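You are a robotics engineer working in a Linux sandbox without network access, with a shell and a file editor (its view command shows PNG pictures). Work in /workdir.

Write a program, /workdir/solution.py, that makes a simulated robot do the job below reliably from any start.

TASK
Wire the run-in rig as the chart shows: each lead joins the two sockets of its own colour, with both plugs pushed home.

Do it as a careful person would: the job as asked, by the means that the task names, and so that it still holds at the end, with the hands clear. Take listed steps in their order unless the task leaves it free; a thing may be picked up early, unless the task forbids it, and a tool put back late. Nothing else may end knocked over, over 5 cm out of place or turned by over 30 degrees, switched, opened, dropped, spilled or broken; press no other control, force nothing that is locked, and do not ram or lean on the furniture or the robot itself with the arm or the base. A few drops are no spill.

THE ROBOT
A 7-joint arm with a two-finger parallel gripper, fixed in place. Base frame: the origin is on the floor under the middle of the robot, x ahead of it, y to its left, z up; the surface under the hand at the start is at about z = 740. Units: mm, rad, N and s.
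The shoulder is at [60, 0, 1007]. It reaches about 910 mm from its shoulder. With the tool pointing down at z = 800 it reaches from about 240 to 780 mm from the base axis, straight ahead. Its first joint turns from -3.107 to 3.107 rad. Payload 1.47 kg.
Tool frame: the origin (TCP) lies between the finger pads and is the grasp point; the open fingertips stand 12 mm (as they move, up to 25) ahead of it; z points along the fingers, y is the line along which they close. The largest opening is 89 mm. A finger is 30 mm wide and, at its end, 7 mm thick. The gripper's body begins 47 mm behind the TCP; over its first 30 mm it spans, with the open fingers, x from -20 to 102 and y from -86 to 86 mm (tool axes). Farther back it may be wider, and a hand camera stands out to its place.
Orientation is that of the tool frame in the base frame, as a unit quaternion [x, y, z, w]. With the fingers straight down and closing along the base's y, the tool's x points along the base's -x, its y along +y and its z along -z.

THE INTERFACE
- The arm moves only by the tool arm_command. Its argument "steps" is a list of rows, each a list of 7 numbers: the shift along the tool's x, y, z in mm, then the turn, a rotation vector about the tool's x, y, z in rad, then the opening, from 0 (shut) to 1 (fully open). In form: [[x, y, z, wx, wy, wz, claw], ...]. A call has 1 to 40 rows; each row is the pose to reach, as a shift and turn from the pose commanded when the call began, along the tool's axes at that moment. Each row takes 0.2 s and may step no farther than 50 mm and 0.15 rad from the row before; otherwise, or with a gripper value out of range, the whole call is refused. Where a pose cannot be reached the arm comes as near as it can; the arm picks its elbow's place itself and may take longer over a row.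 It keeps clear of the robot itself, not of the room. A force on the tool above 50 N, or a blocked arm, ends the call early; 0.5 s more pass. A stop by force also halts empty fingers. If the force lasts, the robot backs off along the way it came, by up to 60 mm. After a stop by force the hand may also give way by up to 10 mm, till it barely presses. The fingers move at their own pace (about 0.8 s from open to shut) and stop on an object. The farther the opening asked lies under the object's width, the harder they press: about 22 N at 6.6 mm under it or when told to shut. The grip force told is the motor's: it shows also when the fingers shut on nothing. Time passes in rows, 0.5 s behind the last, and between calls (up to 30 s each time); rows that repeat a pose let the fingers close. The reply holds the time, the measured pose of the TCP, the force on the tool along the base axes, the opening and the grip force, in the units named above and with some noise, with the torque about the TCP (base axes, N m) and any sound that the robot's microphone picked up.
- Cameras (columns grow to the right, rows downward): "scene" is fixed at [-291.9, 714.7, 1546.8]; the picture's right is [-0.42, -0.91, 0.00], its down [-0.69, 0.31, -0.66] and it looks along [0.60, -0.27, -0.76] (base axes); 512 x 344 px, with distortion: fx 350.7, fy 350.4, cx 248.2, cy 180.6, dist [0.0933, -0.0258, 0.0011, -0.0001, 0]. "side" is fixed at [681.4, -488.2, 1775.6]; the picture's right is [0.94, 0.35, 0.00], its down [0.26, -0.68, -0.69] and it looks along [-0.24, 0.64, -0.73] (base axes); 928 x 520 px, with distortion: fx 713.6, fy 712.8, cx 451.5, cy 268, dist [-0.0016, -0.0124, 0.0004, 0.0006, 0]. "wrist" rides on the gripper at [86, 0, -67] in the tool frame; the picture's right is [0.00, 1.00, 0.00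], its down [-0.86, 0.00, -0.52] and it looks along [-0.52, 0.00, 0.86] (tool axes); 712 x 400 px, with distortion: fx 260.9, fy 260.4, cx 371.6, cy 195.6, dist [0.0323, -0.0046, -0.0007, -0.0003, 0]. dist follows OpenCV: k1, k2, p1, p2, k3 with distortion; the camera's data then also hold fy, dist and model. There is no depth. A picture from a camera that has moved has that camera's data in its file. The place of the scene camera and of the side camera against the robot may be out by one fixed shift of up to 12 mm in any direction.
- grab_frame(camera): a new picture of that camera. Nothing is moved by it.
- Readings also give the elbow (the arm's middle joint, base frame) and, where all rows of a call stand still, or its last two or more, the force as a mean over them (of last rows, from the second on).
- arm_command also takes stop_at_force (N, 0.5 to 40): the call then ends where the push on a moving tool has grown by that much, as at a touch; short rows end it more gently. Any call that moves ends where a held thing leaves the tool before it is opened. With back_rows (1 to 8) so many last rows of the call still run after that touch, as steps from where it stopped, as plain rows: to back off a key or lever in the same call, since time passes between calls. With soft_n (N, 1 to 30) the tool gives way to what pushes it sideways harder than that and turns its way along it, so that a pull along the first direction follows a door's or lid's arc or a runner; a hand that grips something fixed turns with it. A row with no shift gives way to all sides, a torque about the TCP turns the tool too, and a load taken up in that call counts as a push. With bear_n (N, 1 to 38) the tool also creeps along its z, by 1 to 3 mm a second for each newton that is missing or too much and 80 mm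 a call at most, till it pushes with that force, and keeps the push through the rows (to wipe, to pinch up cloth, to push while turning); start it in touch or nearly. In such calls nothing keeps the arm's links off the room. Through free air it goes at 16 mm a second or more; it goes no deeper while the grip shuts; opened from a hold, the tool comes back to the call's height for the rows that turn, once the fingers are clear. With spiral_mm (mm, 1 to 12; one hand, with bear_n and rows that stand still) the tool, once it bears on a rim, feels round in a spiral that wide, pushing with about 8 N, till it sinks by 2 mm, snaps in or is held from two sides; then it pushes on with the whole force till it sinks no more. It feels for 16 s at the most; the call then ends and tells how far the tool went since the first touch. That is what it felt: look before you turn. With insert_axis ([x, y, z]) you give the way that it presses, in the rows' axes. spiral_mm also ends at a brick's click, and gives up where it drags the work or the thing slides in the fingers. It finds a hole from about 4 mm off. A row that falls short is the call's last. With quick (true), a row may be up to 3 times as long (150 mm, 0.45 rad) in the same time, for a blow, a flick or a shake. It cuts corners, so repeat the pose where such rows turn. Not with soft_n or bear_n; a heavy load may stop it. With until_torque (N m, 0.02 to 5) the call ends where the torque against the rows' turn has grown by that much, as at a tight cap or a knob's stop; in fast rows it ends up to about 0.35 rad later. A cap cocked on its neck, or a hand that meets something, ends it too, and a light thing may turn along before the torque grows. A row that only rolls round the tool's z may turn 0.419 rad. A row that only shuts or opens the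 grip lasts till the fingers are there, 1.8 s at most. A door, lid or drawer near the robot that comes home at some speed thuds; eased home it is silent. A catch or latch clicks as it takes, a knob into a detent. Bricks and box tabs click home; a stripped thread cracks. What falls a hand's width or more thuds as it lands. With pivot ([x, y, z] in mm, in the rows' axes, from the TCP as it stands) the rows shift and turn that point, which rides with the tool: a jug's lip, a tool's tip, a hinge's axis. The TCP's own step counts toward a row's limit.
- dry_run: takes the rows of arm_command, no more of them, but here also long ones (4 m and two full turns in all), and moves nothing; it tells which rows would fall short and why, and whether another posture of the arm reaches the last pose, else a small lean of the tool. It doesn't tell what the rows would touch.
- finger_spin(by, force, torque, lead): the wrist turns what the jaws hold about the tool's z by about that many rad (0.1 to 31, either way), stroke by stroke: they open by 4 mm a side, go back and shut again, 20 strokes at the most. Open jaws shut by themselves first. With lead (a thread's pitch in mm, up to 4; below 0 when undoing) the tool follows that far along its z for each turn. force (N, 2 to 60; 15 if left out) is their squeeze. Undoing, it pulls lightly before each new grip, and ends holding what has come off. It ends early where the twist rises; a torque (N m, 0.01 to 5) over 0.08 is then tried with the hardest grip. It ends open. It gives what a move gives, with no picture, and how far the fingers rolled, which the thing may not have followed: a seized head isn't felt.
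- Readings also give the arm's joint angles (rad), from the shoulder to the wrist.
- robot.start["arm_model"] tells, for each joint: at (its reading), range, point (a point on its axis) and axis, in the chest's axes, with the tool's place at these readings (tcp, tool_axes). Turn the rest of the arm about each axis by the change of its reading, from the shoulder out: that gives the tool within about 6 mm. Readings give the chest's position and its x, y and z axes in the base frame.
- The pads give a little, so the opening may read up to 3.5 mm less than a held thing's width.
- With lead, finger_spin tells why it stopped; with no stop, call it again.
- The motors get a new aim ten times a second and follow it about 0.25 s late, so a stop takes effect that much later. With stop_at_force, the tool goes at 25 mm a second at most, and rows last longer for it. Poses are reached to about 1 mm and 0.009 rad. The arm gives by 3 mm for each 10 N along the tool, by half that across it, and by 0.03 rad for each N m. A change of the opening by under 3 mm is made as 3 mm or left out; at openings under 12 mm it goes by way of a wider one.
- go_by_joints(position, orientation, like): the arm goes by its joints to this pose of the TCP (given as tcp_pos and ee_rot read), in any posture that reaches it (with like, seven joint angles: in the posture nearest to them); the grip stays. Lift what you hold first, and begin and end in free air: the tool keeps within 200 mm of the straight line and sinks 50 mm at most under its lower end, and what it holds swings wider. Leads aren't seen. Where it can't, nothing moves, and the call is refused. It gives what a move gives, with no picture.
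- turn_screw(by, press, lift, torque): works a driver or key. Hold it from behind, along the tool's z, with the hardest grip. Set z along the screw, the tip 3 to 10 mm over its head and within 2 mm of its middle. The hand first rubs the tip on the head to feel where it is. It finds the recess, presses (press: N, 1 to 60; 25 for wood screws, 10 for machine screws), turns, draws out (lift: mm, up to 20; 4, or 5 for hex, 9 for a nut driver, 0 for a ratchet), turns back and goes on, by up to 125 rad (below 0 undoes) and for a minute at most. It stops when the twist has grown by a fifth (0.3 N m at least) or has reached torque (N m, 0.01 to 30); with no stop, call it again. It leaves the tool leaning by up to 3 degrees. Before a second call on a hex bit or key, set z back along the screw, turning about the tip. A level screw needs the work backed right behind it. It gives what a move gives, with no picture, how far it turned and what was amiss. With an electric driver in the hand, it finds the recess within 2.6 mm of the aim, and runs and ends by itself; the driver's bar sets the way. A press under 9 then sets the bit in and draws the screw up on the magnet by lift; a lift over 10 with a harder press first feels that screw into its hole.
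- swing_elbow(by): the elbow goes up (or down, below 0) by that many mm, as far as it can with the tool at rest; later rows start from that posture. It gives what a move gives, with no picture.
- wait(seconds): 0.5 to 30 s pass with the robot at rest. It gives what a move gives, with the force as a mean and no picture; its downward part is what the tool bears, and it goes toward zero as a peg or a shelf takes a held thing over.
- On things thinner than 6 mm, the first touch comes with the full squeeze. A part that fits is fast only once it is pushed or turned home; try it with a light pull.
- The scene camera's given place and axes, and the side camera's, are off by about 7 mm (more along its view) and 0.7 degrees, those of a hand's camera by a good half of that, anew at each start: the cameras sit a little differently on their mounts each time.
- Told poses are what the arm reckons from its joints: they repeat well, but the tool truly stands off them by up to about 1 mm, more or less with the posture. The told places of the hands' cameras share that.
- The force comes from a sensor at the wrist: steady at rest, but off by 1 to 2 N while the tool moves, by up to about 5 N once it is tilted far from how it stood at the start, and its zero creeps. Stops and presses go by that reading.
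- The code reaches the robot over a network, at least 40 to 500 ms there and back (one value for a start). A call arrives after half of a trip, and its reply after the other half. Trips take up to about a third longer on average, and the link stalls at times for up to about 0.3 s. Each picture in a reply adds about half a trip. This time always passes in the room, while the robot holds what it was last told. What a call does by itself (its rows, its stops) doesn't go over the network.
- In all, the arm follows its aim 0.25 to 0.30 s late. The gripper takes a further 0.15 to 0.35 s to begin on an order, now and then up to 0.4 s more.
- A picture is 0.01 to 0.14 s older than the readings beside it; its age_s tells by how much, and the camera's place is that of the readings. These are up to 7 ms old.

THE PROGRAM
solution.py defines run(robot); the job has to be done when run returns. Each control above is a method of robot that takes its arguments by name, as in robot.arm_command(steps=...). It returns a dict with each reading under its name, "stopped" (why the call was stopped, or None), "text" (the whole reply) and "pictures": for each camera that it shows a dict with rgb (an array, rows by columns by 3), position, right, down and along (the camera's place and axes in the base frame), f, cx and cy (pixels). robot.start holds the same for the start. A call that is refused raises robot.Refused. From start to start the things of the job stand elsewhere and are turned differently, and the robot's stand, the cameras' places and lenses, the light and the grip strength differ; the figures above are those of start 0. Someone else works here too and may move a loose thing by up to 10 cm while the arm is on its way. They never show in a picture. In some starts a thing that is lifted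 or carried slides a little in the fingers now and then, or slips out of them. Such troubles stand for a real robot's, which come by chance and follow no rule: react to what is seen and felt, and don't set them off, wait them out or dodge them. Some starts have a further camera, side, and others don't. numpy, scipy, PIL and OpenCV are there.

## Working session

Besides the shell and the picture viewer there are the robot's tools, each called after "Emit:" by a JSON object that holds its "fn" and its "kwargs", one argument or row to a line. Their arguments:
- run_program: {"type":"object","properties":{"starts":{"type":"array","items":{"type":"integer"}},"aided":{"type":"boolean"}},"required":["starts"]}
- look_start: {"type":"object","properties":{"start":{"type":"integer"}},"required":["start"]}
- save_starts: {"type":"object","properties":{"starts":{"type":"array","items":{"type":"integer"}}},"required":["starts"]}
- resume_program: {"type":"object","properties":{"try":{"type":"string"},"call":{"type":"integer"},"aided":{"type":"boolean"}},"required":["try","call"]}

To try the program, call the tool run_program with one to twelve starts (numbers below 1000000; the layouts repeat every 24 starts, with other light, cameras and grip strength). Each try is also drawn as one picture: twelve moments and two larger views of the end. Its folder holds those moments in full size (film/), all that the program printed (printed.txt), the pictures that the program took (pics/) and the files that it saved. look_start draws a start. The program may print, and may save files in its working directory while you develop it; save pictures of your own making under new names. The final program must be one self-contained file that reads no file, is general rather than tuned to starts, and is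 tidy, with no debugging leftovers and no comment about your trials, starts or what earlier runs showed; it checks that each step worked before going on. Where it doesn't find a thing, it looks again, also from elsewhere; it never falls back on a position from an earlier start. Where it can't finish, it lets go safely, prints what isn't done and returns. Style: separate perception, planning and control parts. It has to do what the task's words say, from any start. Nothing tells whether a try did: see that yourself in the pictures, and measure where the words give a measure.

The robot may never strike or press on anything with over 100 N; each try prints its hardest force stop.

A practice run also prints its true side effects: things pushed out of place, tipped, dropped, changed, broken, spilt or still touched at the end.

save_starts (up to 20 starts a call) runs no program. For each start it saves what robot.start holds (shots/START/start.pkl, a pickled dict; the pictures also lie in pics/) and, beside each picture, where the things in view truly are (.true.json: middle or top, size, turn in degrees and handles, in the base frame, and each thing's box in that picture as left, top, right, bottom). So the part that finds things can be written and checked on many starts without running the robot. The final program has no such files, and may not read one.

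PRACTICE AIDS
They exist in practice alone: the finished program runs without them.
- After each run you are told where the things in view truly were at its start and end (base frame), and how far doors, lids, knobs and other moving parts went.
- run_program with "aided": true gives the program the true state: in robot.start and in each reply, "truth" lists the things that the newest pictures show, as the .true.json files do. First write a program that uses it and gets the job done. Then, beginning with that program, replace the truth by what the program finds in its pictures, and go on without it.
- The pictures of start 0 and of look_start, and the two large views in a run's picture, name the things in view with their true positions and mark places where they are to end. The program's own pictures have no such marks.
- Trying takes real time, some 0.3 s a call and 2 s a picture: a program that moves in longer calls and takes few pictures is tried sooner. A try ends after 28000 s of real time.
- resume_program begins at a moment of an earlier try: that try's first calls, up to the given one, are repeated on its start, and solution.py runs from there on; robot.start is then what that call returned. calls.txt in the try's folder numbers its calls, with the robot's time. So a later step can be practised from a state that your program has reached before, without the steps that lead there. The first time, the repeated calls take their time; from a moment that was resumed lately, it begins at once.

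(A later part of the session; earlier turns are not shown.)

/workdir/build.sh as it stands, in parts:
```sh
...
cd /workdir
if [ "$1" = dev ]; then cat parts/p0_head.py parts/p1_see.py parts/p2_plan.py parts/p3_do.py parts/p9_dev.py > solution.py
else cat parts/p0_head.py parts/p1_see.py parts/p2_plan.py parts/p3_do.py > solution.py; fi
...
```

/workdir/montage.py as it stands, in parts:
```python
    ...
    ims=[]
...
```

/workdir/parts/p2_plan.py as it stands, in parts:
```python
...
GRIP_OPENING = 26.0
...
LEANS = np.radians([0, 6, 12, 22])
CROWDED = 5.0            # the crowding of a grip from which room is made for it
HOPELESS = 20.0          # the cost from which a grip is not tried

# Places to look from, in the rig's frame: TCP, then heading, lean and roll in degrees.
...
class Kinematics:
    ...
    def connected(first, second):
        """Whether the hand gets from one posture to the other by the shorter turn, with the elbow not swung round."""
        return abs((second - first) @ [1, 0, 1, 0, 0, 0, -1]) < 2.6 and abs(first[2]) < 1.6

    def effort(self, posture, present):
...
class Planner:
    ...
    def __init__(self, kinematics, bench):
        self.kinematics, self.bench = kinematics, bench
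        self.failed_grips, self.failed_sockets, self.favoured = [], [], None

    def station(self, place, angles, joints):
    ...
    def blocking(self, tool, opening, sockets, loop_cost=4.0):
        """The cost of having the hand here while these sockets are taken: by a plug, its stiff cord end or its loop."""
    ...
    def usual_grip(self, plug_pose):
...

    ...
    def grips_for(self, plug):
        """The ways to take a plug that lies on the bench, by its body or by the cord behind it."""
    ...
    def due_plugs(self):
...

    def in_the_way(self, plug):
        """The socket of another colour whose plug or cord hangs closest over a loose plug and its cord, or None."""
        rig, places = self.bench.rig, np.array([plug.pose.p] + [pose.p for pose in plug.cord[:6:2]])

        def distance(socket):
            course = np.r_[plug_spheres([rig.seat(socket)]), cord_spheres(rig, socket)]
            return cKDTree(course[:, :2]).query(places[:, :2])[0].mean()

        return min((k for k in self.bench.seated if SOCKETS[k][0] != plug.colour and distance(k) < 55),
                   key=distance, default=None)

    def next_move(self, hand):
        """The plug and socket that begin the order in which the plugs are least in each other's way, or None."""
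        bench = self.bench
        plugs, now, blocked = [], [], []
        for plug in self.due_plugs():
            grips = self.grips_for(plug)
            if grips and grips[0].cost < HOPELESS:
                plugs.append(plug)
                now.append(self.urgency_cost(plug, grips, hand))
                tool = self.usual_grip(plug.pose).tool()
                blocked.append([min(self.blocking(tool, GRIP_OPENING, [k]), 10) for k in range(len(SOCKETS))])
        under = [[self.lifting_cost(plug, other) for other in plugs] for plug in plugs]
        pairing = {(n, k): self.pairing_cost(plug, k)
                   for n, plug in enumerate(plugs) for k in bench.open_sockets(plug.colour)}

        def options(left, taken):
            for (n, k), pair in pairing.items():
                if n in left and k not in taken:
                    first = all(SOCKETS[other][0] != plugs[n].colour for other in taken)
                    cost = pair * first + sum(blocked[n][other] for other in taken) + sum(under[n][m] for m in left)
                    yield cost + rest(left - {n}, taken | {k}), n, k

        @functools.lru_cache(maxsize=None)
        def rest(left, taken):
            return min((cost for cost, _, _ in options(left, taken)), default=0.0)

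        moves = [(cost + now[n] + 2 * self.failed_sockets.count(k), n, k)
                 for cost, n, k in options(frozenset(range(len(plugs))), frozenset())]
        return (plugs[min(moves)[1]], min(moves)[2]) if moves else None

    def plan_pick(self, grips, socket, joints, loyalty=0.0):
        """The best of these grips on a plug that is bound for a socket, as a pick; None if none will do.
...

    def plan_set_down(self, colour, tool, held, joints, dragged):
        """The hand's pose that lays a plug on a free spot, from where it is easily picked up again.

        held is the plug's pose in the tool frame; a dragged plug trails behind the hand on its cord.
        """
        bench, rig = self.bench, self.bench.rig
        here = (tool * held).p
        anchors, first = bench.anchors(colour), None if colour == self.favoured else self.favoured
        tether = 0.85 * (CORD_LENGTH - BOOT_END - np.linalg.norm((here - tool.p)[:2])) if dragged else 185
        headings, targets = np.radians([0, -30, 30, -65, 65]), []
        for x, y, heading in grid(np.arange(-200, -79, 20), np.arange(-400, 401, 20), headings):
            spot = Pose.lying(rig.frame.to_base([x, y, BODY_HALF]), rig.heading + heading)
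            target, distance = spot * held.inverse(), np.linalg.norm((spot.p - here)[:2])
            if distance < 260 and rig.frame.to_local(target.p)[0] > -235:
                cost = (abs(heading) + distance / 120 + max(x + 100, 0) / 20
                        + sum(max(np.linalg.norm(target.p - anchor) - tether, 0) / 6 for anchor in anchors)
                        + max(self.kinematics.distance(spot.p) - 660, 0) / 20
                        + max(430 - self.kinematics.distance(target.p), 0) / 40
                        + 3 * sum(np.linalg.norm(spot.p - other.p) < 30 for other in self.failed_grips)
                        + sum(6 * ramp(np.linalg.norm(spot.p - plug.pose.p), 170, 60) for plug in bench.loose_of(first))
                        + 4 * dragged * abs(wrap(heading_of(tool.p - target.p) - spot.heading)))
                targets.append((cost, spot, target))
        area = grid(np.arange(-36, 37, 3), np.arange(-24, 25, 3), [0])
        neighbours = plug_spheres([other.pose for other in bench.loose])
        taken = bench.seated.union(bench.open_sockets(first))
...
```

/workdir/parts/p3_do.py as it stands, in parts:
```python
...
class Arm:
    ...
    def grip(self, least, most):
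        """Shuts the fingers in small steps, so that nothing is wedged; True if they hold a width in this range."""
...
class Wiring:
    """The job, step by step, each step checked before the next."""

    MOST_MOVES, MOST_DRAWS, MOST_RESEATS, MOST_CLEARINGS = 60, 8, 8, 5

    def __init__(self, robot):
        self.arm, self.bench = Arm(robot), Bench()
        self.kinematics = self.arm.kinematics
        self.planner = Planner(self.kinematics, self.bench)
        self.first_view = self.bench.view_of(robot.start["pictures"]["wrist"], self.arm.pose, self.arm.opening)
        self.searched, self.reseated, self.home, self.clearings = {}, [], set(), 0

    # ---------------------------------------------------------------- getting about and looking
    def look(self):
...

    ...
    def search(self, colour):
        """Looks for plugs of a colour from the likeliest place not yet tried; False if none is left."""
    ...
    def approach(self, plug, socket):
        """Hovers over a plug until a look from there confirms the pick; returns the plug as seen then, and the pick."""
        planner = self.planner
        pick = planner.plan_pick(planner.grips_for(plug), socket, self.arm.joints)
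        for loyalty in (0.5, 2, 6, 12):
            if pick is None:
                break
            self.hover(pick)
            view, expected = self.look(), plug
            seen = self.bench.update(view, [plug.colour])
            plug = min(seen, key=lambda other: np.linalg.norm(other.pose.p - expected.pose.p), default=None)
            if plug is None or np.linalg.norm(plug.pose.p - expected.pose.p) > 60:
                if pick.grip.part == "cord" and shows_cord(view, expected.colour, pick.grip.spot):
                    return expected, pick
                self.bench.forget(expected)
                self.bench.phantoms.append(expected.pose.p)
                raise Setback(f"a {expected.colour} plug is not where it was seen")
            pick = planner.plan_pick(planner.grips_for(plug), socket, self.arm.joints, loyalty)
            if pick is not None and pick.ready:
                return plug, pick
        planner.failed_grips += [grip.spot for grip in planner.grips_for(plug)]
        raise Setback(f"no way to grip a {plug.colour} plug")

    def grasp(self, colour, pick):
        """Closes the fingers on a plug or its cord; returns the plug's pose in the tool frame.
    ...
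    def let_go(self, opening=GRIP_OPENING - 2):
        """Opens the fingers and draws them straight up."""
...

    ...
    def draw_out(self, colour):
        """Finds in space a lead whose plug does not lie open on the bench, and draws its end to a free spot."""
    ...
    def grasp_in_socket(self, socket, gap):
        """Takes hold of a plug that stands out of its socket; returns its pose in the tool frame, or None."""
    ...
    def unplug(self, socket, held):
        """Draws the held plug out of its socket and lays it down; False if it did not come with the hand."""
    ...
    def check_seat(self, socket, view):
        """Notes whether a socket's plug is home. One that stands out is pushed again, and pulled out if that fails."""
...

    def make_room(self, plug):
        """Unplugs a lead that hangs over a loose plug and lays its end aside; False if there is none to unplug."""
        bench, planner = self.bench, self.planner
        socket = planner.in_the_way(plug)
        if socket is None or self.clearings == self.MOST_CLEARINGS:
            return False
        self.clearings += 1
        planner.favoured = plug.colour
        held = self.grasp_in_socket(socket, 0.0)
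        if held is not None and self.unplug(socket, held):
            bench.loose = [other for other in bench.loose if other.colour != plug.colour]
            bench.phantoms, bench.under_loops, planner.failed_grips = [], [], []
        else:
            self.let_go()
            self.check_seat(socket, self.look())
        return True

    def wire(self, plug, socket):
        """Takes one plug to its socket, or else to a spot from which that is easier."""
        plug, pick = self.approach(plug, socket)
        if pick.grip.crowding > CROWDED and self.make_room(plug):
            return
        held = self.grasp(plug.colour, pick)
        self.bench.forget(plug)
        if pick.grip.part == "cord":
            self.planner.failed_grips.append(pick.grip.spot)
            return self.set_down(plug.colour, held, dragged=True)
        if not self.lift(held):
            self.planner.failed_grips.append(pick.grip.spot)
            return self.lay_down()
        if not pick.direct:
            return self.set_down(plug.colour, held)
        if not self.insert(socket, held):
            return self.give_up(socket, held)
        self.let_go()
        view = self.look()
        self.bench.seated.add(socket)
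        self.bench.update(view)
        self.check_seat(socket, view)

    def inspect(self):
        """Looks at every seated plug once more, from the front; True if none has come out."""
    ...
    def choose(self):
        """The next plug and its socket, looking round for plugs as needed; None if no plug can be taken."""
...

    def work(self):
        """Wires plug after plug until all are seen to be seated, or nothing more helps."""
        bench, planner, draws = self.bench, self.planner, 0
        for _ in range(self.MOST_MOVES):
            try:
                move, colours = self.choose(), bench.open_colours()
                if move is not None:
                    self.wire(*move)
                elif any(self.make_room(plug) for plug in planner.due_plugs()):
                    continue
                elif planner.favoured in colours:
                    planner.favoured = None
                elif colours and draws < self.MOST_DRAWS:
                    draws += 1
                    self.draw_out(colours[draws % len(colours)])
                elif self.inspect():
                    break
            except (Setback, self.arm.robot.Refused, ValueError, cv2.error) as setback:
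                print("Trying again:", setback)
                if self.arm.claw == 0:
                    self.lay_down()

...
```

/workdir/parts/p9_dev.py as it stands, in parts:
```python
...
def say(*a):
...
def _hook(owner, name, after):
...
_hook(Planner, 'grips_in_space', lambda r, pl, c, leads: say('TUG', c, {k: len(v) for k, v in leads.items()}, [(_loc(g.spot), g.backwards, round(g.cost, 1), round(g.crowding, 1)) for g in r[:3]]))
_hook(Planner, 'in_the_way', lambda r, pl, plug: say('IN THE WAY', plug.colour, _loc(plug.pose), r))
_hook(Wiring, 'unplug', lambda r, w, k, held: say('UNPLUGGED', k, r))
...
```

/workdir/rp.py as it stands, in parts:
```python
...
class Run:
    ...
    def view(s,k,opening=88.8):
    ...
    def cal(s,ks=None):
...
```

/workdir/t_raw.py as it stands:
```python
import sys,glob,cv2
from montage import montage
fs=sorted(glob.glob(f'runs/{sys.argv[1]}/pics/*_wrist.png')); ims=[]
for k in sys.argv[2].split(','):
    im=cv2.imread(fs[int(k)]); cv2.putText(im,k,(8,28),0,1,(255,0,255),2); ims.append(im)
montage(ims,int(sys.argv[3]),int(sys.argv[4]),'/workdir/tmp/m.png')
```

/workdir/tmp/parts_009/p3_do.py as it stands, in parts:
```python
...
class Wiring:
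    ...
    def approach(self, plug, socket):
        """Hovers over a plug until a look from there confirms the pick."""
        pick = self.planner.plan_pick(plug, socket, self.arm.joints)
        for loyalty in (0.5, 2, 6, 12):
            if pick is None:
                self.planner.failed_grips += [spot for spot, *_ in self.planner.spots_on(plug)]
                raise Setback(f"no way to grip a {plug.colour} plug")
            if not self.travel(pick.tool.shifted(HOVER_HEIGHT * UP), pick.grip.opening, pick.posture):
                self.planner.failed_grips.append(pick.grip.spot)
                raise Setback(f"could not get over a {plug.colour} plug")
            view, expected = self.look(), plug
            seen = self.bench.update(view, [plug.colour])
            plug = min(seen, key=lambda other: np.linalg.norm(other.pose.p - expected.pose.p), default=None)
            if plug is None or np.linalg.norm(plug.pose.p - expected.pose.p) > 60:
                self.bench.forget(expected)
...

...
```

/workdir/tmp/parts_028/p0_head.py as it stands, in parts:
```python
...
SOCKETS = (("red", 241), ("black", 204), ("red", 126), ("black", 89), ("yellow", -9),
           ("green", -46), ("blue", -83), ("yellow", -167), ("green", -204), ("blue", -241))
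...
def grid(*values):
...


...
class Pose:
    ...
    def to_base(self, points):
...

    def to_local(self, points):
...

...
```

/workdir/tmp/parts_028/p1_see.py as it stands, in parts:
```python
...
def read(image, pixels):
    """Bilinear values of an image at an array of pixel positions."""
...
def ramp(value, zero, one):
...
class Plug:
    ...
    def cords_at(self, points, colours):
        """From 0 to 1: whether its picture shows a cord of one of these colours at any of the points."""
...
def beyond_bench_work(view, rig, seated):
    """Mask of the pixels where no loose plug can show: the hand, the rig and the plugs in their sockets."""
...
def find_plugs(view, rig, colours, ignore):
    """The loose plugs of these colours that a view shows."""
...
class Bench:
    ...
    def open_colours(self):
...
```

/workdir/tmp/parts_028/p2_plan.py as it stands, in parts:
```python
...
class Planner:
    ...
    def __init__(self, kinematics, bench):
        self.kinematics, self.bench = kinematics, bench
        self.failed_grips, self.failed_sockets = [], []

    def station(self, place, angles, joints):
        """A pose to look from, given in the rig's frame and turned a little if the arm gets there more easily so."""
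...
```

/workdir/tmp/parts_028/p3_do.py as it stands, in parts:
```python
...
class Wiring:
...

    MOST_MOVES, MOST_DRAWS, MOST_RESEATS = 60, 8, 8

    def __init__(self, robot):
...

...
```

View /workdir/tmp/m.png

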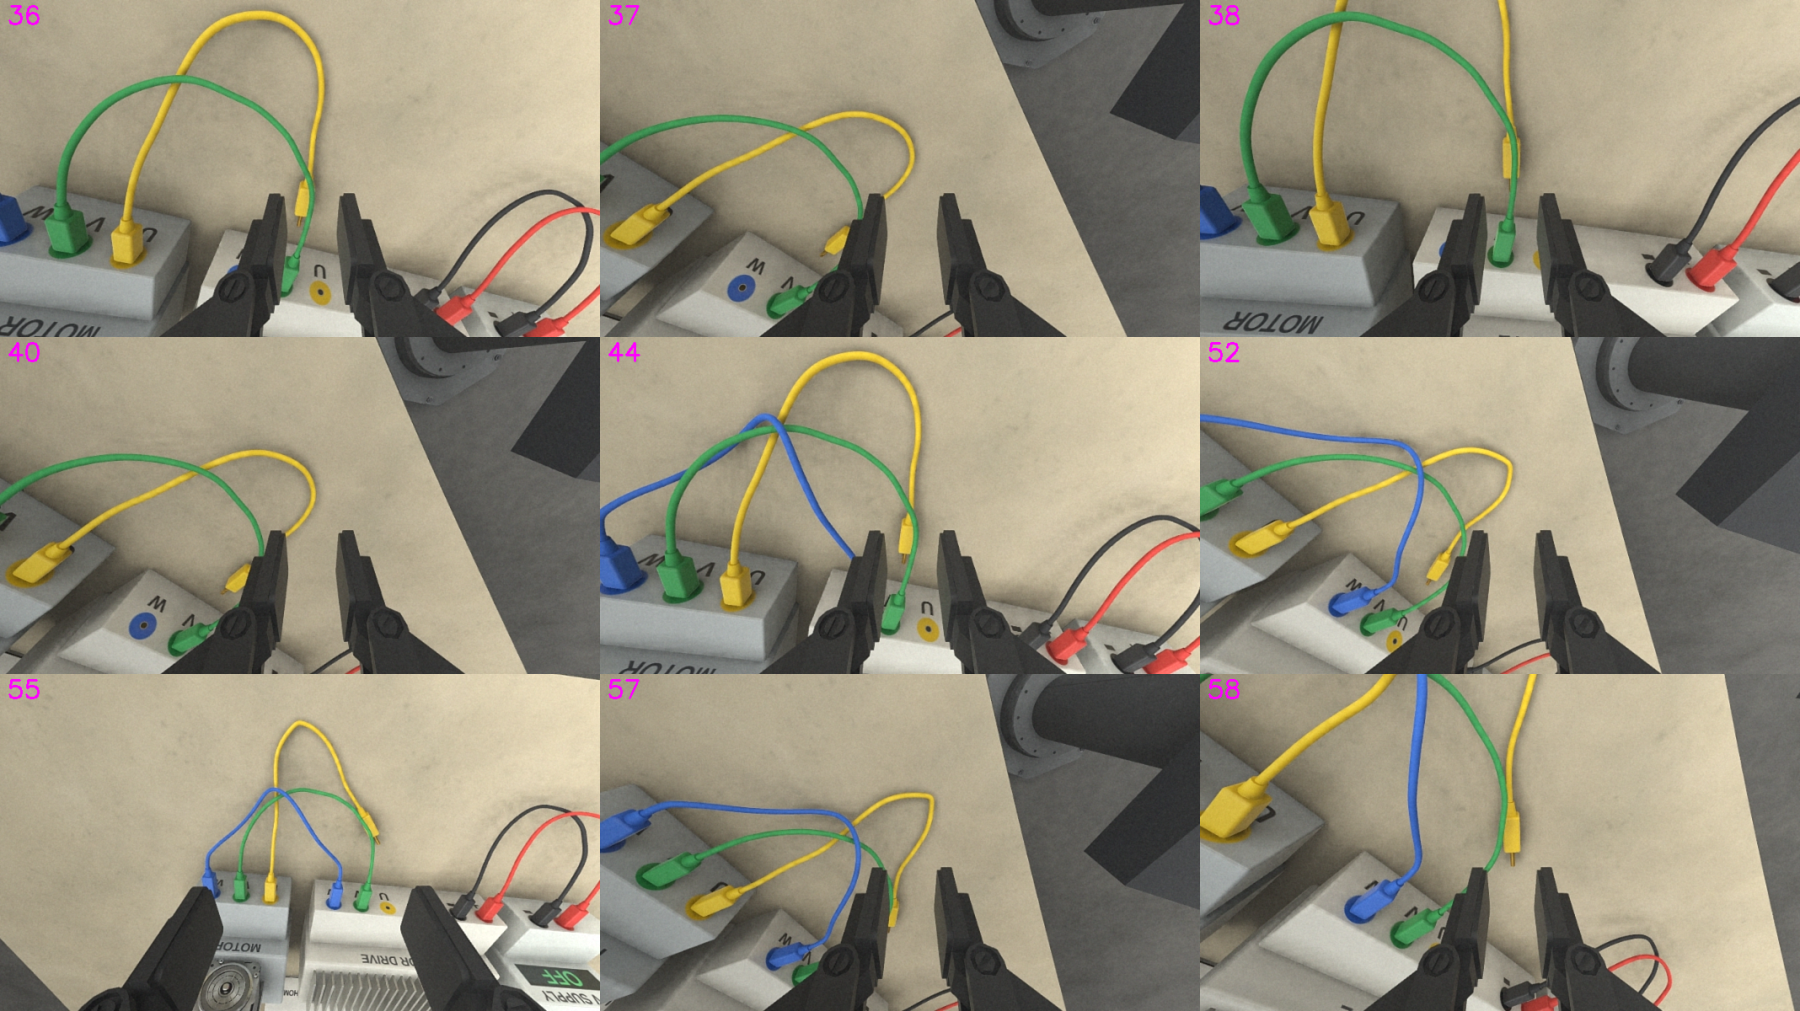

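```bash
cd /workdir; cp -r parts tmp/parts_033; python3 - <<'EOF'
def sub(f,a,b):
    s=open(f).read(); assert s.count(a)==1,(s.count(a),a); open(f,'w').write(s.replace(a,b))
def between(f,a,b,new):
    s=open(f).read(); i=s.index(a); j=s.index(b,i); open(f,'w').write(s[:i]+new+s[j:])
P='parts/p2_plan.py'; D='parts/p3_do.py'
sub(P,'''        return abs((second - first) @ [1, 0, 1, 0, 0, 0, -1]) < 2.6 and abs(first[2]) < 1.6
''','''        return abs((second - first) @ [1, 0, 1, 0, 0, 0, -1]) < 2.6 and abs(first[2]) < 1.6 and abs(first[0]) < 2.6
''')
sub(P,'''CROWDED = 5.0            # the crowding of a grip from which room is made for it
HOPELESS = 20.0          # the cost from which a grip is not tried
''','''CROWDED = 5.0            # the crowding from which room is made for a grip
HOPELESS = 20.0          # the cost from which a grip is not tried
MOST_CLEARINGS = 5       # so often may a plug be pulled out again to make room
''')
sub(P,'''        self.failed_grips, self.failed_sockets, self.favoured = [], [], None
''','''        self.failed_grips, self.failed_sockets = [], []
        self.favoured, self.clearings = None, 0
''')
between(P,'    def in_the_way(self, plug):','    def next_move(self, hand):','''    def blocker_of(self, plug):
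        """For a plug that is hemmed in, the socket whose plug or loop is most in the way of the hand; else None."""
        tool = self.usual_grip(plug.pose).tool()
        costs = {k: self.blocking(tool, GRIP_OPENING, [k]) for k in self.bench.seated if SOCKETS[k][0] != plug.colour}
        if max(costs.values(), default=0) < 1 or self.clearings == MOST_CLEARINGS:
            return None
        free = any(grip.part == "body" and grip.crowding < CROWDED for grip in self.grips_for(plug))
        return None if free else max(costs, key=costs.get)

''')
sub(P,'''                        + sum(max(np.linalg.norm(target.p - anchor) - tether, 0) / 6 for anchor in anchors)
''','''                        + sum(self.tether_cost(anchor, tether, here, spot.p, target.p) for anchor in anchors)
''')
sub(P,'''    def plan_set_down(self, colour, tool, held, joints, dragged):
''','''    def tether_cost(self, anchor, tether, start, end, hand):
        """The cost of taking a plug from start to end while its lead is anchored: a taut cord, or one crossed."""
        before, after = (np.array([start, end]) - anchor) @ self.bench.rig.left
        return max(np.linalg.norm(hand - anchor) - tether, 0) / 6 + 2.5 * ramp(after * np.sign(before), 50, 10)

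    def plan_set_down(self, colour, tool, held, joints, dragged):
''')
sub(D,'''    MOST_MOVES, MOST_DRAWS, MOST_RESEATS, MOST_CLEARINGS = 60, 8, 8, 5
''','''    MOST_MOVES, MOST_DRAWS, MOST_RESEATS = 60, 8, 8
''')
sub(D,'self.home, self.clearings = {}','self.home, self.draws = {}')
sub(D,'''        """Hovers over a plug until a look from there confirms the pick; returns the plug as seen then, and the pick."""
''','''        """Hovers over a plug until a look from there confirms the pick.

        Returns the plug as seen then and the pick, which is None if room must be made first.
        """
''')
sub(D,'''            pick = planner.plan_pick(planner.grips_for(plug), socket, self.arm.joints, loyalty)
''','''            if planner.blocker_of(plug) is not None:
                return plug, None
            pick = planner.plan_pick(planner.grips_for(plug), socket, self.arm.joints, loyalty)
''')
between(D,'    def make_room(self, plug):','        held = self.grasp(plug.colour, pick)\n        self.bench.forget','''    def make_room(self, plug):
        """Unplugs the lead that hems in a loose plug and lays its end aside; that plug is then looked for afresh."""
        bench, planner = self.bench, self.planner
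        socket = planner.blocker_of(plug)
        planner.favoured, planner.clearings = plug.colour, planner.clearings + 1
        held = self.grasp_in_socket(socket, 0.0)
        if held is not None and self.unplug(socket, held):
            bench.loose = [other for other in bench.loose if other.colour != plug.colour]
            bench.phantoms, bench.under_loops, planner.failed_grips = [], [], []
        else:
            self.let_go()
            self.check_seat(socket, self.look())

    def wire(self, plug, socket):
        """Takes one plug to its socket, or else takes a step that makes this easier."""
        plug, pick = self.approach(plug, socket)
        if pick is None:
            return self.make_room(plug)
''')
between(D,'    def work(self):','            except (Setback','''    def remedy(self):
        """Tries what may help when no plug can be taken; False if there is nothing to try."""
        planner, colours = self.planner, self.bench.open_colours()
        hemmed_in = [plug for plug in planner.due_plugs() if planner.blocker_of(plug) is not None]
        if hemmed_in:
            self.make_room(hemmed_in[0])
        elif planner.favoured in colours:
            planner.favoured = None
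        elif colours and self.draws < self.MOST_DRAWS:
            self.draws += 1
            self.draw_out(colours[self.draws % len(colours)])
        else:
            return False
        return True

    def work(self):
        """Wires plug after plug until all are seen to be seated, or nothing more helps."""
        for _ in range(self.MOST_MOVES):
            try:
                move = self.choose()
                if move is not None:
                    self.wire(*move)
                elif not self.remedy() and self.inspect():
                    break
''')
sub('parts/p9_dev.py',"_hook(Planner, 'in_the_way', lambda r, pl, plug: say(","_hook(Planner, 'blocker_of', lambda r, pl, plug: r is None or say(")
EOF
awk 'length>120{print FILENAME": "FNR}' parts/p[0-3]*.py; ./build.sh dev; W=170 ./lg.sh 033_start294 | awk '{t=($1 ~ /^p/)?$2:$1} t>520 && t<820' | head -50;  W=170 ./lg.sh 033_start295 | awk '{t=($1 ~ /^p/)?$2:$1} t>500 && t<860' | head -70
```

```text
1892 solution.py
p35  524.1 loose ; kept 1
 524.1 gap 5 0.1
p36  532.3 loose *gre [-97.7 -62.6 6.6] h23 0.99 ; kept 0
 532.3 search green True
 532.3 MOVE (green, [-97.7 -62.6 6.6] h23, 0.99, 8) []
 532.3 pick (body, set 8, 21.0, 5.3, lean 0, direct, , 5.6 6.0 6.0, [0. 2.5])
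p37  538.8 loose *gre [-98. -62.1 6.9] h23 0.99 ; kept 0
 538.8 pick (body, set 8, 21.0, 5.3, lean 0, direct, , 5.4 5.8 5.8, [0. 2.5])
 538.8 IN THE WAY green [-98. -62.1 6.9] h23 4
 558.3 shut 12.7 True force 28.3
 563.9 set down [-200. -200. 6.5] h0
p38  588.6 loose *yel [-197.2 -189.9 6.8] h26 0.96 ; kept 1
 588.6 UNPLUGGED 4 True
p39  597.4 loose *yel [-197.6 -190.3 6.9] h25 0.96 | *gre [-81.6 -83.3 6.6] h30 0.99 ; kept 0
 597.4 search green True
 597.4 MOVE (green, [-81.6 -83.3 6.6] h30, 0.99, 8) [gre>yel]
 597.4 pick (cord, set 102, 26.0, 0.8, lean 0, STAGE, , 0.2 7.4 7.8, [-0.9 3. ])
 605.5 by joints [1.85, 0.92, -1.766, 2.0, 0.901, 1.459, 2.834]
p40  608.0 loose *gre [-81.6 -83.4 6.6] h31 0.98 ; kept 1
 608.0 pick (cord, set 102, 26.0, 0.8, lean 0, STAGE, , 0.2 7.0 7.3, [-0.9 3. ])
 625.5 shut 3.6 True force 5.8
 625.5 set down [-160. -40. 6.5] h65
 635.7 STOP call 274 force [1.1, 3.4, 0.0] 3.9
p41  645.2 loose *yel [-197.9 -189.9 7.3] h24 0.97 | *gre [-66.4 -56.9 6.6] h22 0.99 ; kept 0
 645.2 MOVE (green, [-66.4 -56.9 6.6] h22, 0.99, 8) []
 645.2 pick (cord, set 50, 26.0, 0.8, lean 0, STAGE, , 3.5 9.5 9.5, [0. 2.5])
p42  655.3 loose *gre [-66. -56.7 6.7] h22 0.99 ; kept 1
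 655.3 pick (cord, set 50, 21.0, 0.8, lean 0, STAGE, , 4.1 10.5 10.5, [0. 2.5])
 669.1 shut 3.6 True force 28.2
 669.1 set down [-180. -40. 6.5] h-30
p43  690.4 loose *gre [-177.5 -50.5 6.6] h-51 0.99 ; kept 1
 690.4 MOVE (green, [-177.5 -50.5 6.6] h-51, 0.99, 8) []
 690.4 pick (body, set 8, 26.0, 1.5, lean 0, STAGE, , 0.0 0.0 4.0, [0. -2.4])
 696.4 SHORT call 297
 704.6 by joints [0.717, -0.044, -0.11, 2.124, -0.01, 1.061, -2.431]
p44  707.0 loose *gre [-177.1 -51. 6.8] h-51 0.99 ; kept 1
 707.0 pick (body, set 8, 26.0, 1.5, lean 0, STAGE, , 0.0 0.0 3.5, [0. -2.4])
 719.6 shut 12.7 True force 28.5
 723.7 set down [-180. -20. 6.5] h0
p45  740.5 loose *gre [-164.7 -32.4 6.7] h-38 0.99 ; kept 1
 740.5 MOVE (green, [-164.7 -32.4 6.7] h-38, 0.99, 8) []
 740.5 pick (body, set 8, 26.0, 1.5, lean 0, direct, , 0.0 0.0 1.2, [-1.1 3. ])
 756.5 by joints [2.021, 0.949, -1.791, 2.018, 0.923, 1.478, 2.983]
p46  759.0 loose *gre [-164.2 -32.7 6.8] h-38 0.99 ; kept 1
 759.0 pick (body, set 8, 26.0, 1.5, lean 0, direct, , 0.0 0.0 0.7, [-1.2 3. ])
 771.4 shut 12.7 True force 28.2
p47  785.8 pin [-0.2 0. -0.2] pitch -0.2
p48  798.0 loose ; kept 1
 798.0 gap 8 -0.2
 798.0 MOVE (yellow, [-197.9 -189.9 7.3] h24, 0.97, 4) []
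 510.9 shut 12.7 True force 28.0
p32  522.4 pin [-0.3 -0. 0. ] pitch 0.2
 533.6 SPIRAL
p33  542.0 loose *bla [-73.8 15.3 7.4] h-32 0.81 | *yel [-86.6 57.1 7.2] h55 0.96 ; kept 0
 542.0 gap 1 0.0
 542.0 MOVE (black, [-73.8 15.3 7.4] h-32, 0.81, 3) [yel>bla]
 542.0 pick (body, set 8, 26.0, 5.3, lean 0, direct, , 1.0 1.0 1.4, [-0.9 3. ])
p34  554.5 loose *bla [-73. 11.6 7. ] h-32 0.88 ; kept 1
 554.5 pick (body, set 8, 26.0, 1.5, lean 0, direct, , 0.0 0.0 0.3, [-0.8 3. ])
 569.1 shut 12.7 True force 27.5
p35  578.8 pin [0.2 -0. 0.6] pitch 0.7
 589.9 SPIRAL
p36  598.2 loose ; kept 1
 598.2 gap 3 0.0
 598.2 MOVE (yellow, [-86.6 57.1 7.2] h55, 0.58, 4) []
 598.2 pick (end, set 5, 26.0, 5.3, lean 0, STAGE, , 3.5 8.5 8.5, [-0. 2.])
p37  609.4 loose ; kept 1
 609.4 SETBACK a yellow plug is not where it was seen
p38  621.2 loose *yel [-25.7 143.1 6.9] h-99 0.50 ; kept 0
 621.2 search yellow True
 621.2 MOVE None []
 630.8 by joints [0.689, -0.019, -0.204, 2.1, -0.007, 1.059, 2.845]
p39  633.2 loose *yel [-20.4 132.9 6.8] h73 0.61 ; kept 0
 633.2 search yellow True
 633.2 MOVE (yellow, [-20.4 132.9 6.8] h73, 0.61, 4) []
 633.2 pick (cord, set 90, 21.0, 0.8, lean 0, STAGE, , 0.0 7.2 7.2, [-0. 1.9])
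p40  641.3 loose ; kept 1
 641.3 SETBACK a yellow plug is not where it was seen
 641.3 MOVE None []
p41  652.2 loose ; kept 0
 652.2 search yellow True
 652.2 MOVE None []
p42  658.7 loose ; kept 0
 658.7 search yellow True
 658.7 MOVE None []
p43  666.9 loose ; kept 0
 666.9 search yellow True
 666.9 MOVE None []
p44  675.0 loose *yel [-21. 113.2 6.8] h71 0.66 ; kept 0
 675.0 search yellow True
 675.0 MOVE (yellow, [-21. 113.2 6.8] h71, 0.66, 4) []
 675.0 pick (cord, set 90, 26.0, 0.8, lean 0, STAGE, , 0.0 6.8 6.8, [-0. 1.9])
p45  682.6 loose ; kept 1
 682.6 SETBACK a yellow plug is not where it was seen
 682.6 MOVE None []
p46  693.8 loose ; kept 0
 693.8 search yellow True
 693.8 MOVE None []
p47  701.7 loose *yel [-53.2 109.5 7.3] h75 0.54 ; kept 0
 701.7 search yellow True
 701.7 MOVE (yellow, [-53.2 109.5 7.3] h75, 0.54, 4) []
 701.7 pick (cord, set 70, 26.0, 0.8, lean 0, STAGE, , 0.0 6.4 6.4, [-0. 1.7])
p48  712.2 loose ; kept 1
 712.2 SETBACK a yellow plug is not where it was seen
 712.2 MOVE None []
p49  724.5 loose *yel [-25.3 90.5 7. ] h69 0.63 ; kept 0
 724.5 search yellow True
 724.5 MOVE (yellow, [-25.3 90.5 7. ] h69, 0.63, 4) []
 724.5 pick (cord, set 70, 21.0, 0.8, lean 0, STAGE, , 0.0 6.8 6.8, [-0. 1.9])
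p50  732.4 loose ; kept 1
 732.4 SETBACK a yellow plug is not where it was seen
 732.4 MOVE None []
p51  743.3 loose *yel [-53.5 83.8 7. ] h74 0.66 ; kept 0
 743.3 search yellow True
 743.3 MOVE (yellow, [-53.5 83.8 7. ] h74, 0.66, 4) []
 743.3 pick (cord, set 50, 26.0, 0.8, lean 0, STAGE, , 0.0 6.0 6.0, [-0. 1.7])
p52  752.4 loose ; kept 1
 752.4 SETBACK a yellow plug is not where it was seen
 752.4 MOVE None []
p53  764.1 loose ; kept 0
```

```bash
cd /workdir; python3 t_raw.py 033_start294 35,37,38,39,41,43 3 600; cp tmp/m.png tmp/m1.png; python3 t_raw.py 033_start295 33,34,36,37,39,44 3 600
```

```text
(no output)
```

View /workdir/tmp/m1.png

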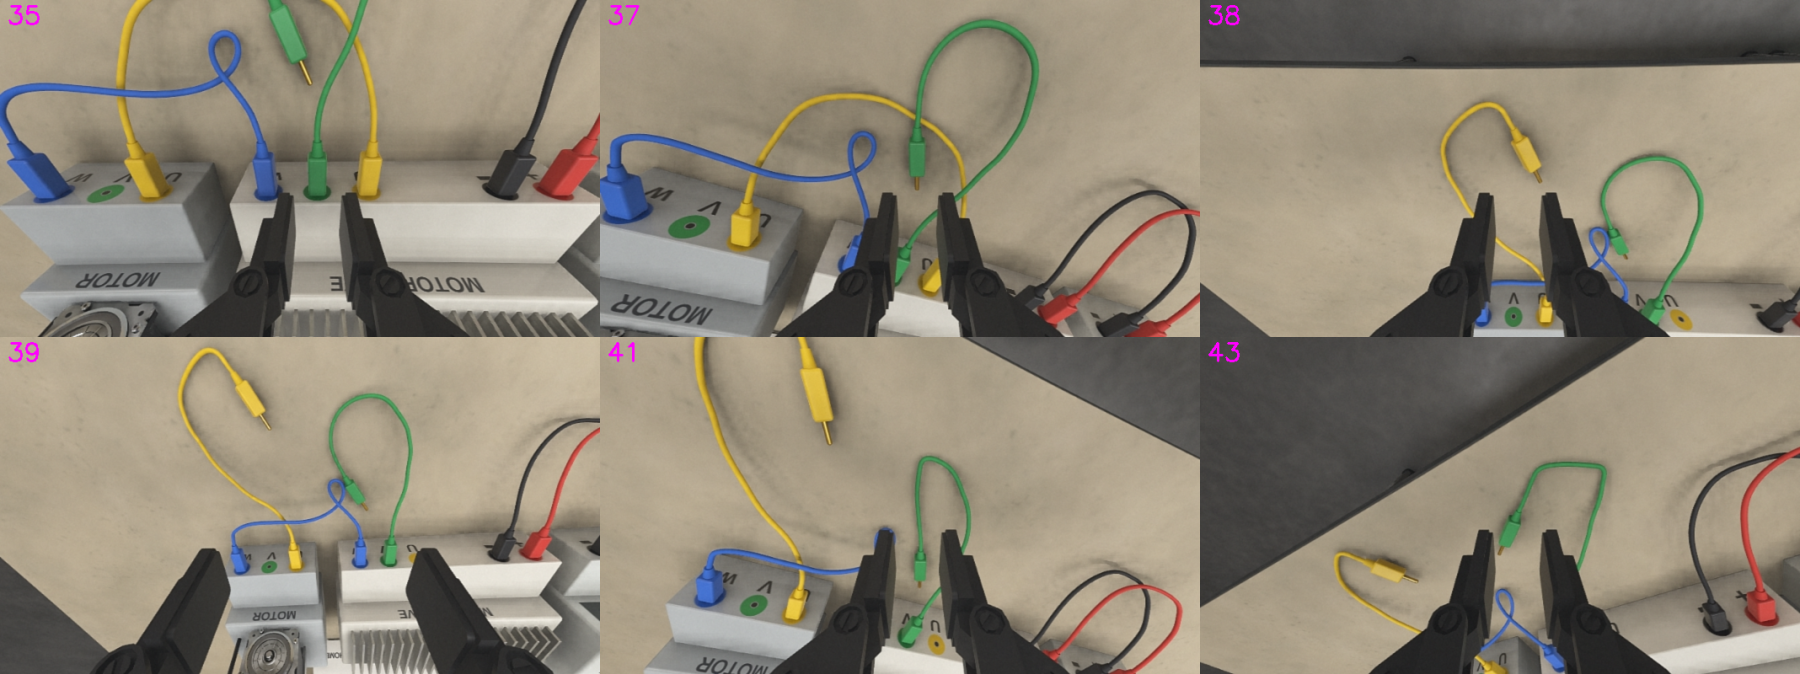

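View /workdir/tmp/m.png

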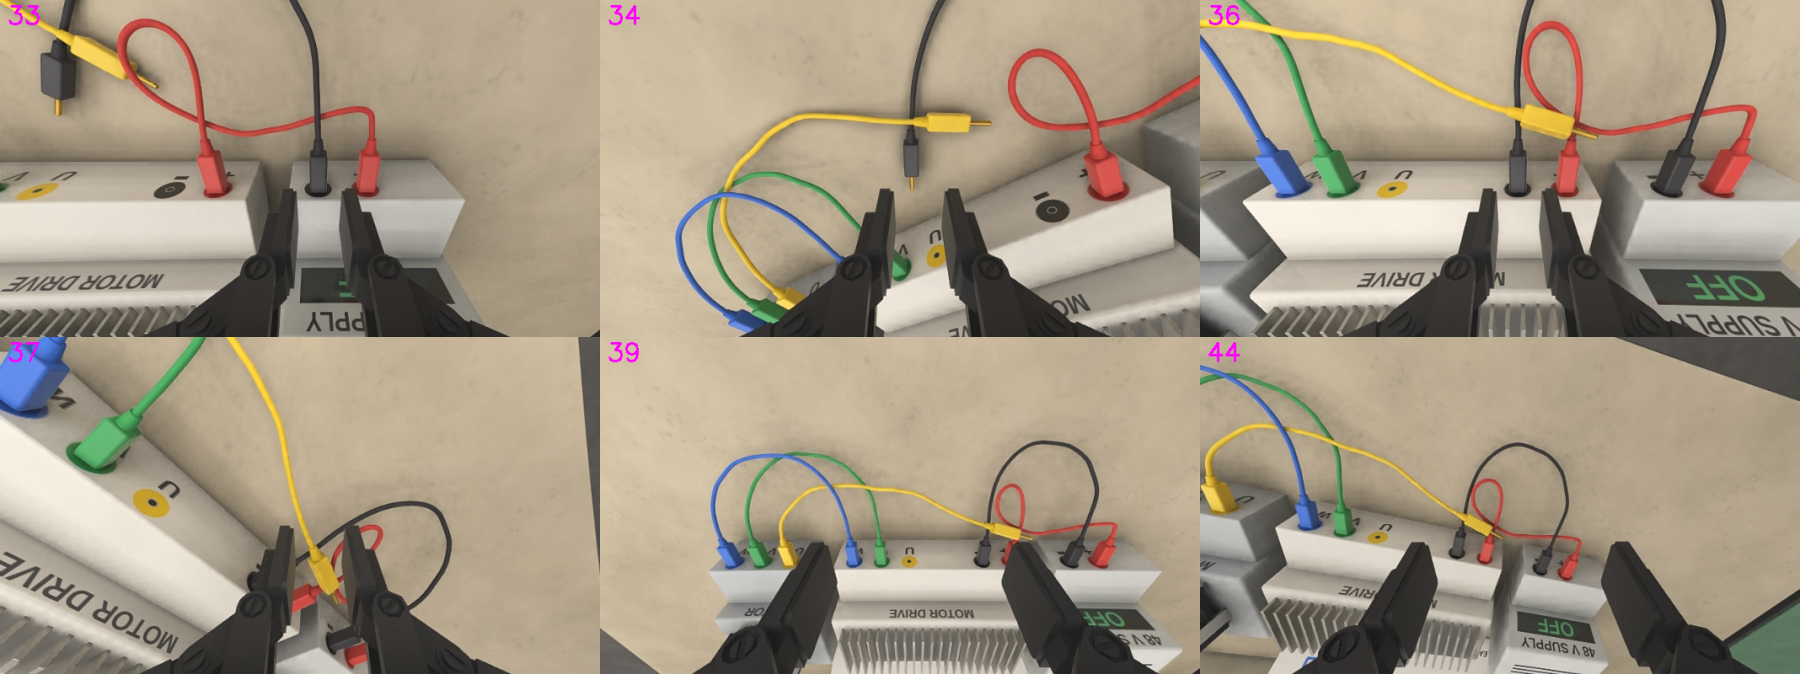

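```bash
cd /workdir; cat rp.py; cat t_loop.py | head -50; ls runs | wc -l; du -sh runs
```

```text
"""Helpers to look at recorded runs."""
import pickle,sys,re,glob
exec(''.join(open(f'/workdir/parts/{p}.py').read() for p in ('p0_head','p1_see','p2_plan','p3_do')))
from montage import montage
np.set_printoptions(precision=2,suppress=True,linewidth=200)
import json,os
class Run:
    def __init__(s,name):
        s.dir=f'/workdir/runs/{name}'; s.b=Bench()
        s.calls=[None]+sorted(int(os.path.basename(f).split('_')[0]) for f in glob.glob(s.dir+'/pics/*_wrist.png'))[1:]
        s.log=pickle.load(open(s.dir+'/log.pkl','rb')) if os.path.exists(s.dir+'/log.pkl') else None
        s.idx=[0]+[i for i,(a,_,_) in enumerate(s.log) if a=='grab_frame'] if s.log else None
    def truth(s,k): return s.log[s.idx[k]][2].get('truth',[])
    def pic(s,call):
        f=s.dir+'/pics/%03d_wrist'%call; return dict(json.load(open(f+'.json')),rgb=cv2.imread(f+'.png')[:,:,::-1])
    def view(s,k,opening=88.8):
        c=s.calls[k]; p=s.pic(c)
        if s.log:
            r=[r for n,kw,r in s.log[:s.idx[k]] if not isinstance(r,str) and 'tcp_pos' in r][-1]
            return s.b.view_of(p,Pose(r['tcp_pos'],Rotation.from_quat(r['ee_rot']).as_matrix()),r['opening'])
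        d0=pickle.load(open('/workdir/shots/0/start.pkl','rb')); t0=Pose(d0['tcp_pos'],Rotation.from_quat(d0['ee_rot']).as_matrix())
        cam=t0.inverse()*View(d0['pictures']['wrist'],None,0,np.zeros(6)).told
        return s.b.view_of(p,View(p,None,0,np.zeros(6)).told*cam.inverse(),opening)
    def cal(s,ks=None):
        b=s.b; V=[]; ks=ks or range(1,7 if s.dir.split("/")[-1]>="013" else 6)
        for k in ks:
            V.append(s.view(k))
            if len(V)==1:
                b.rig=find_rig(V[0]) or find_rig(b.view_of(s.pic(0),V[0].tool,88.8)); b.colour=bench_colour_in(V[0],b.rig); V[0].segment(b.colour)
            b.rig,b.mount,c,e=calibrate(V,b.rig,b.mount,12)
        return s
def bgr(v): return v.rgb[:,:,::-1].clip(0,255).astype(np.uint8).copy()
def zoom(v,centre,half,scale,poses=(),text='',img=None):
    u,w=np.round(centre).astype(int); hx,hy=half; u=np.clip(u,hx,v.shape[1]-hx); w=np.clip(w,hy,v.shape[0]-hy)
    im=bgr(v) if img is None else img
    c=cv2.resize(im[w-hy:w+hy,u-hx:u+hx],None,fx=scale,fy=scale,interpolation=cv2.INTER_CUBIC)
    for p in poses:
        for part in PLUG_PARTS: cv2.polylines(c,[cv2.convexHull(((v.project(p.to_base(part))-[u-hx,w-hy]+.5)*scale).astype(np.int32))],True,(255,255,255))
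    cv2.putText(c,str(text),(3,16),0,.55,(255,0,255),2); return c
def sheet(run,ks,cols=3,w=530):
    ims=[]
    for k in ks:
        im=bgr(run.view(k)); cv2.putText(im,str(k),(8,28),0,1,(255,0,255),2); ims.append(im)
    montage(ims,cols,w,'/workdir/tmp/m.png')
from rp import *
tiles=[]
for f in sorted(glob.glob('runs/01[12]*/log.pkl')):
    name=f.split('/')[1]; pic=None; r=Run(name).cal(); b=r.b; L=open(f'runs/{name}/trace.txt').read().split('\n')
    for n,l in enumerate(L):
        m=re.search(r'picture (\d+)',l)
        if m: pic=int(m[1])
        m=re.search(r"MOVE \('(\w+)'",l)
        if m: col=m[1]
        m=re.search(r'gap (\d) [-\d.]+',l)
        if m: b.seated.add(int(m[1]))
        if ' grasp [' in l:
            seated={SOCKETS[k][0] for k in b.seated}-{col}
            if not seated: continue
            v=r.view(pic); ps=find_plugs(v,b.rig,[col],beyond_bench_work(v,b.rig,b.seated))
            if not ps: continue
            p=min(ps,key=lambda p:np.linalg.norm((p.pose.p-v.tool.p)[:2]))
            a=[p.cords_at(p.pose.to_base(grid(np.arange(-24,9,2),(-4,0,4),[h-6.5])),seated) for h in (15,28,40)]
            if max(a)>0.5:
                print(name,pic,col,np.round(a,1),len(p.cord),[x[7:60] for x in L[n-3:n+12] if re.search('STOP|NO |SETB|pick|gap|SPIRAL',x)])
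                for k in (pic,pic+1): tiles.append(zoom(r.view(k),(371,200),(150,150),0.75,text=f'{name[-2:]} {k} {int(a[0])}{int(a[1])}{int(a[2])}'))
while len(tiles)%6: tiles.append(tiles[0]*0)
cv2.imwrite('tmp/m.png',np.vstack([np.hstack(tiles[i:i+6]) for i in range(0,len(tiles),6)]))
127
2.9G	runs
```

```bash
cd /workdir; cat > t_slot.py <<'EOF'
from rp import *
from multiprocessing import Pool
def job(f):
    out=[]; name=f.split('/')[1]; pic=None
    try: r=Run(name).cal()
    except Exception as e: return out
    b=r.b; L=open(f'runs/{name}/trace.txt').read().split('\n'); pick=''
    if not any('calibrate' in l for l in L): return out
    for n,l in enumerate(L):
        m=re.search(r'picture (\d+)',l)
        if m: pic=int(m[1])
        m=re.search(r"MOVE \('(\w+)'",l)
        if m: col=m[1]
        m=re.search(r'gap (\d) [-\d.]+',l)
        if m: b.seated.add(int(m[1]))
        m=re.search(r'UNPLUGGED (\d) True',l)
        if m: b.seated.discard(int(m[1]))
        if ' pick (' in l:
            pick=l
            nxt=[x for x in L[n+1:n+30] if re.search(r' pick |shut|SETB|IN THE WAY| MOVE',x)]
            if not nxt or not re.search('shut|missed|IN THE WAY',nxt[0]) or "'cord'" in pick: continue
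            seated={SOCKETS[k][0] for k in b.seated}-{col}
            if not seated: continue
            v=r.view(pic); ps=find_plugs(v,b.rig,[col],beyond_bench_work(v,b.rig,b.seated))
            if not ps: continue
            p=min(ps,key=lambda p:np.linalg.norm((p.pose.p-v.tool.p)[:2]))
            w=99; wc=''
            for half in range(0,25,2):
                for c in seated:
                    pts=p.pose.to_base(grid(np.arange(-24,9,1),np.arange(-half,half+.1,1),[12,20,28]))
                    if p.cords_at(pts,{c})>.5 and w==99: w,wc=half,c
            ev=[]
            for x in L[n+1:]:
                if ' MOVE ' in x: break
                if 'STOP' in x and 'held thing' not in x: ev.append('stop')
                if 'SETBACK' in x: ev.append(x.split('SETBACK')[1].strip()[:12])
                if 'SOUND' in x: ev.append(x.split()[-1])
                if ' shut ' in x: ev.append(x.split()[2])
                if 'IN THE WAY' in x: ev.append('ROOM')
            m=re.search(r"'([\d.]+) ([\d.]+) [\d.]+'",pick)
            cr=float(m[1]) if m else -1
            if w<99 or cr>3.4: out.append((w,name,pic,col,wc,b.rig.frame.to_local(p.pose.p)[:2].round(),cr,' '.join(ev)))
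    return out
if __name__=='__main__':
    with Pool(4) as P: R=sum(P.map(job,sorted(glob.glob('runs/0[23]*/log.pkl'))),[])
    for x in sorted(R,key=lambda x:x[0]): print(*x)
EOF
nproc; time python3 t_slot.py
```

```text
2
Still running in the background as job /tmp/bash_jobs.1000/d6b2a9daf903 (pid 10767).
```

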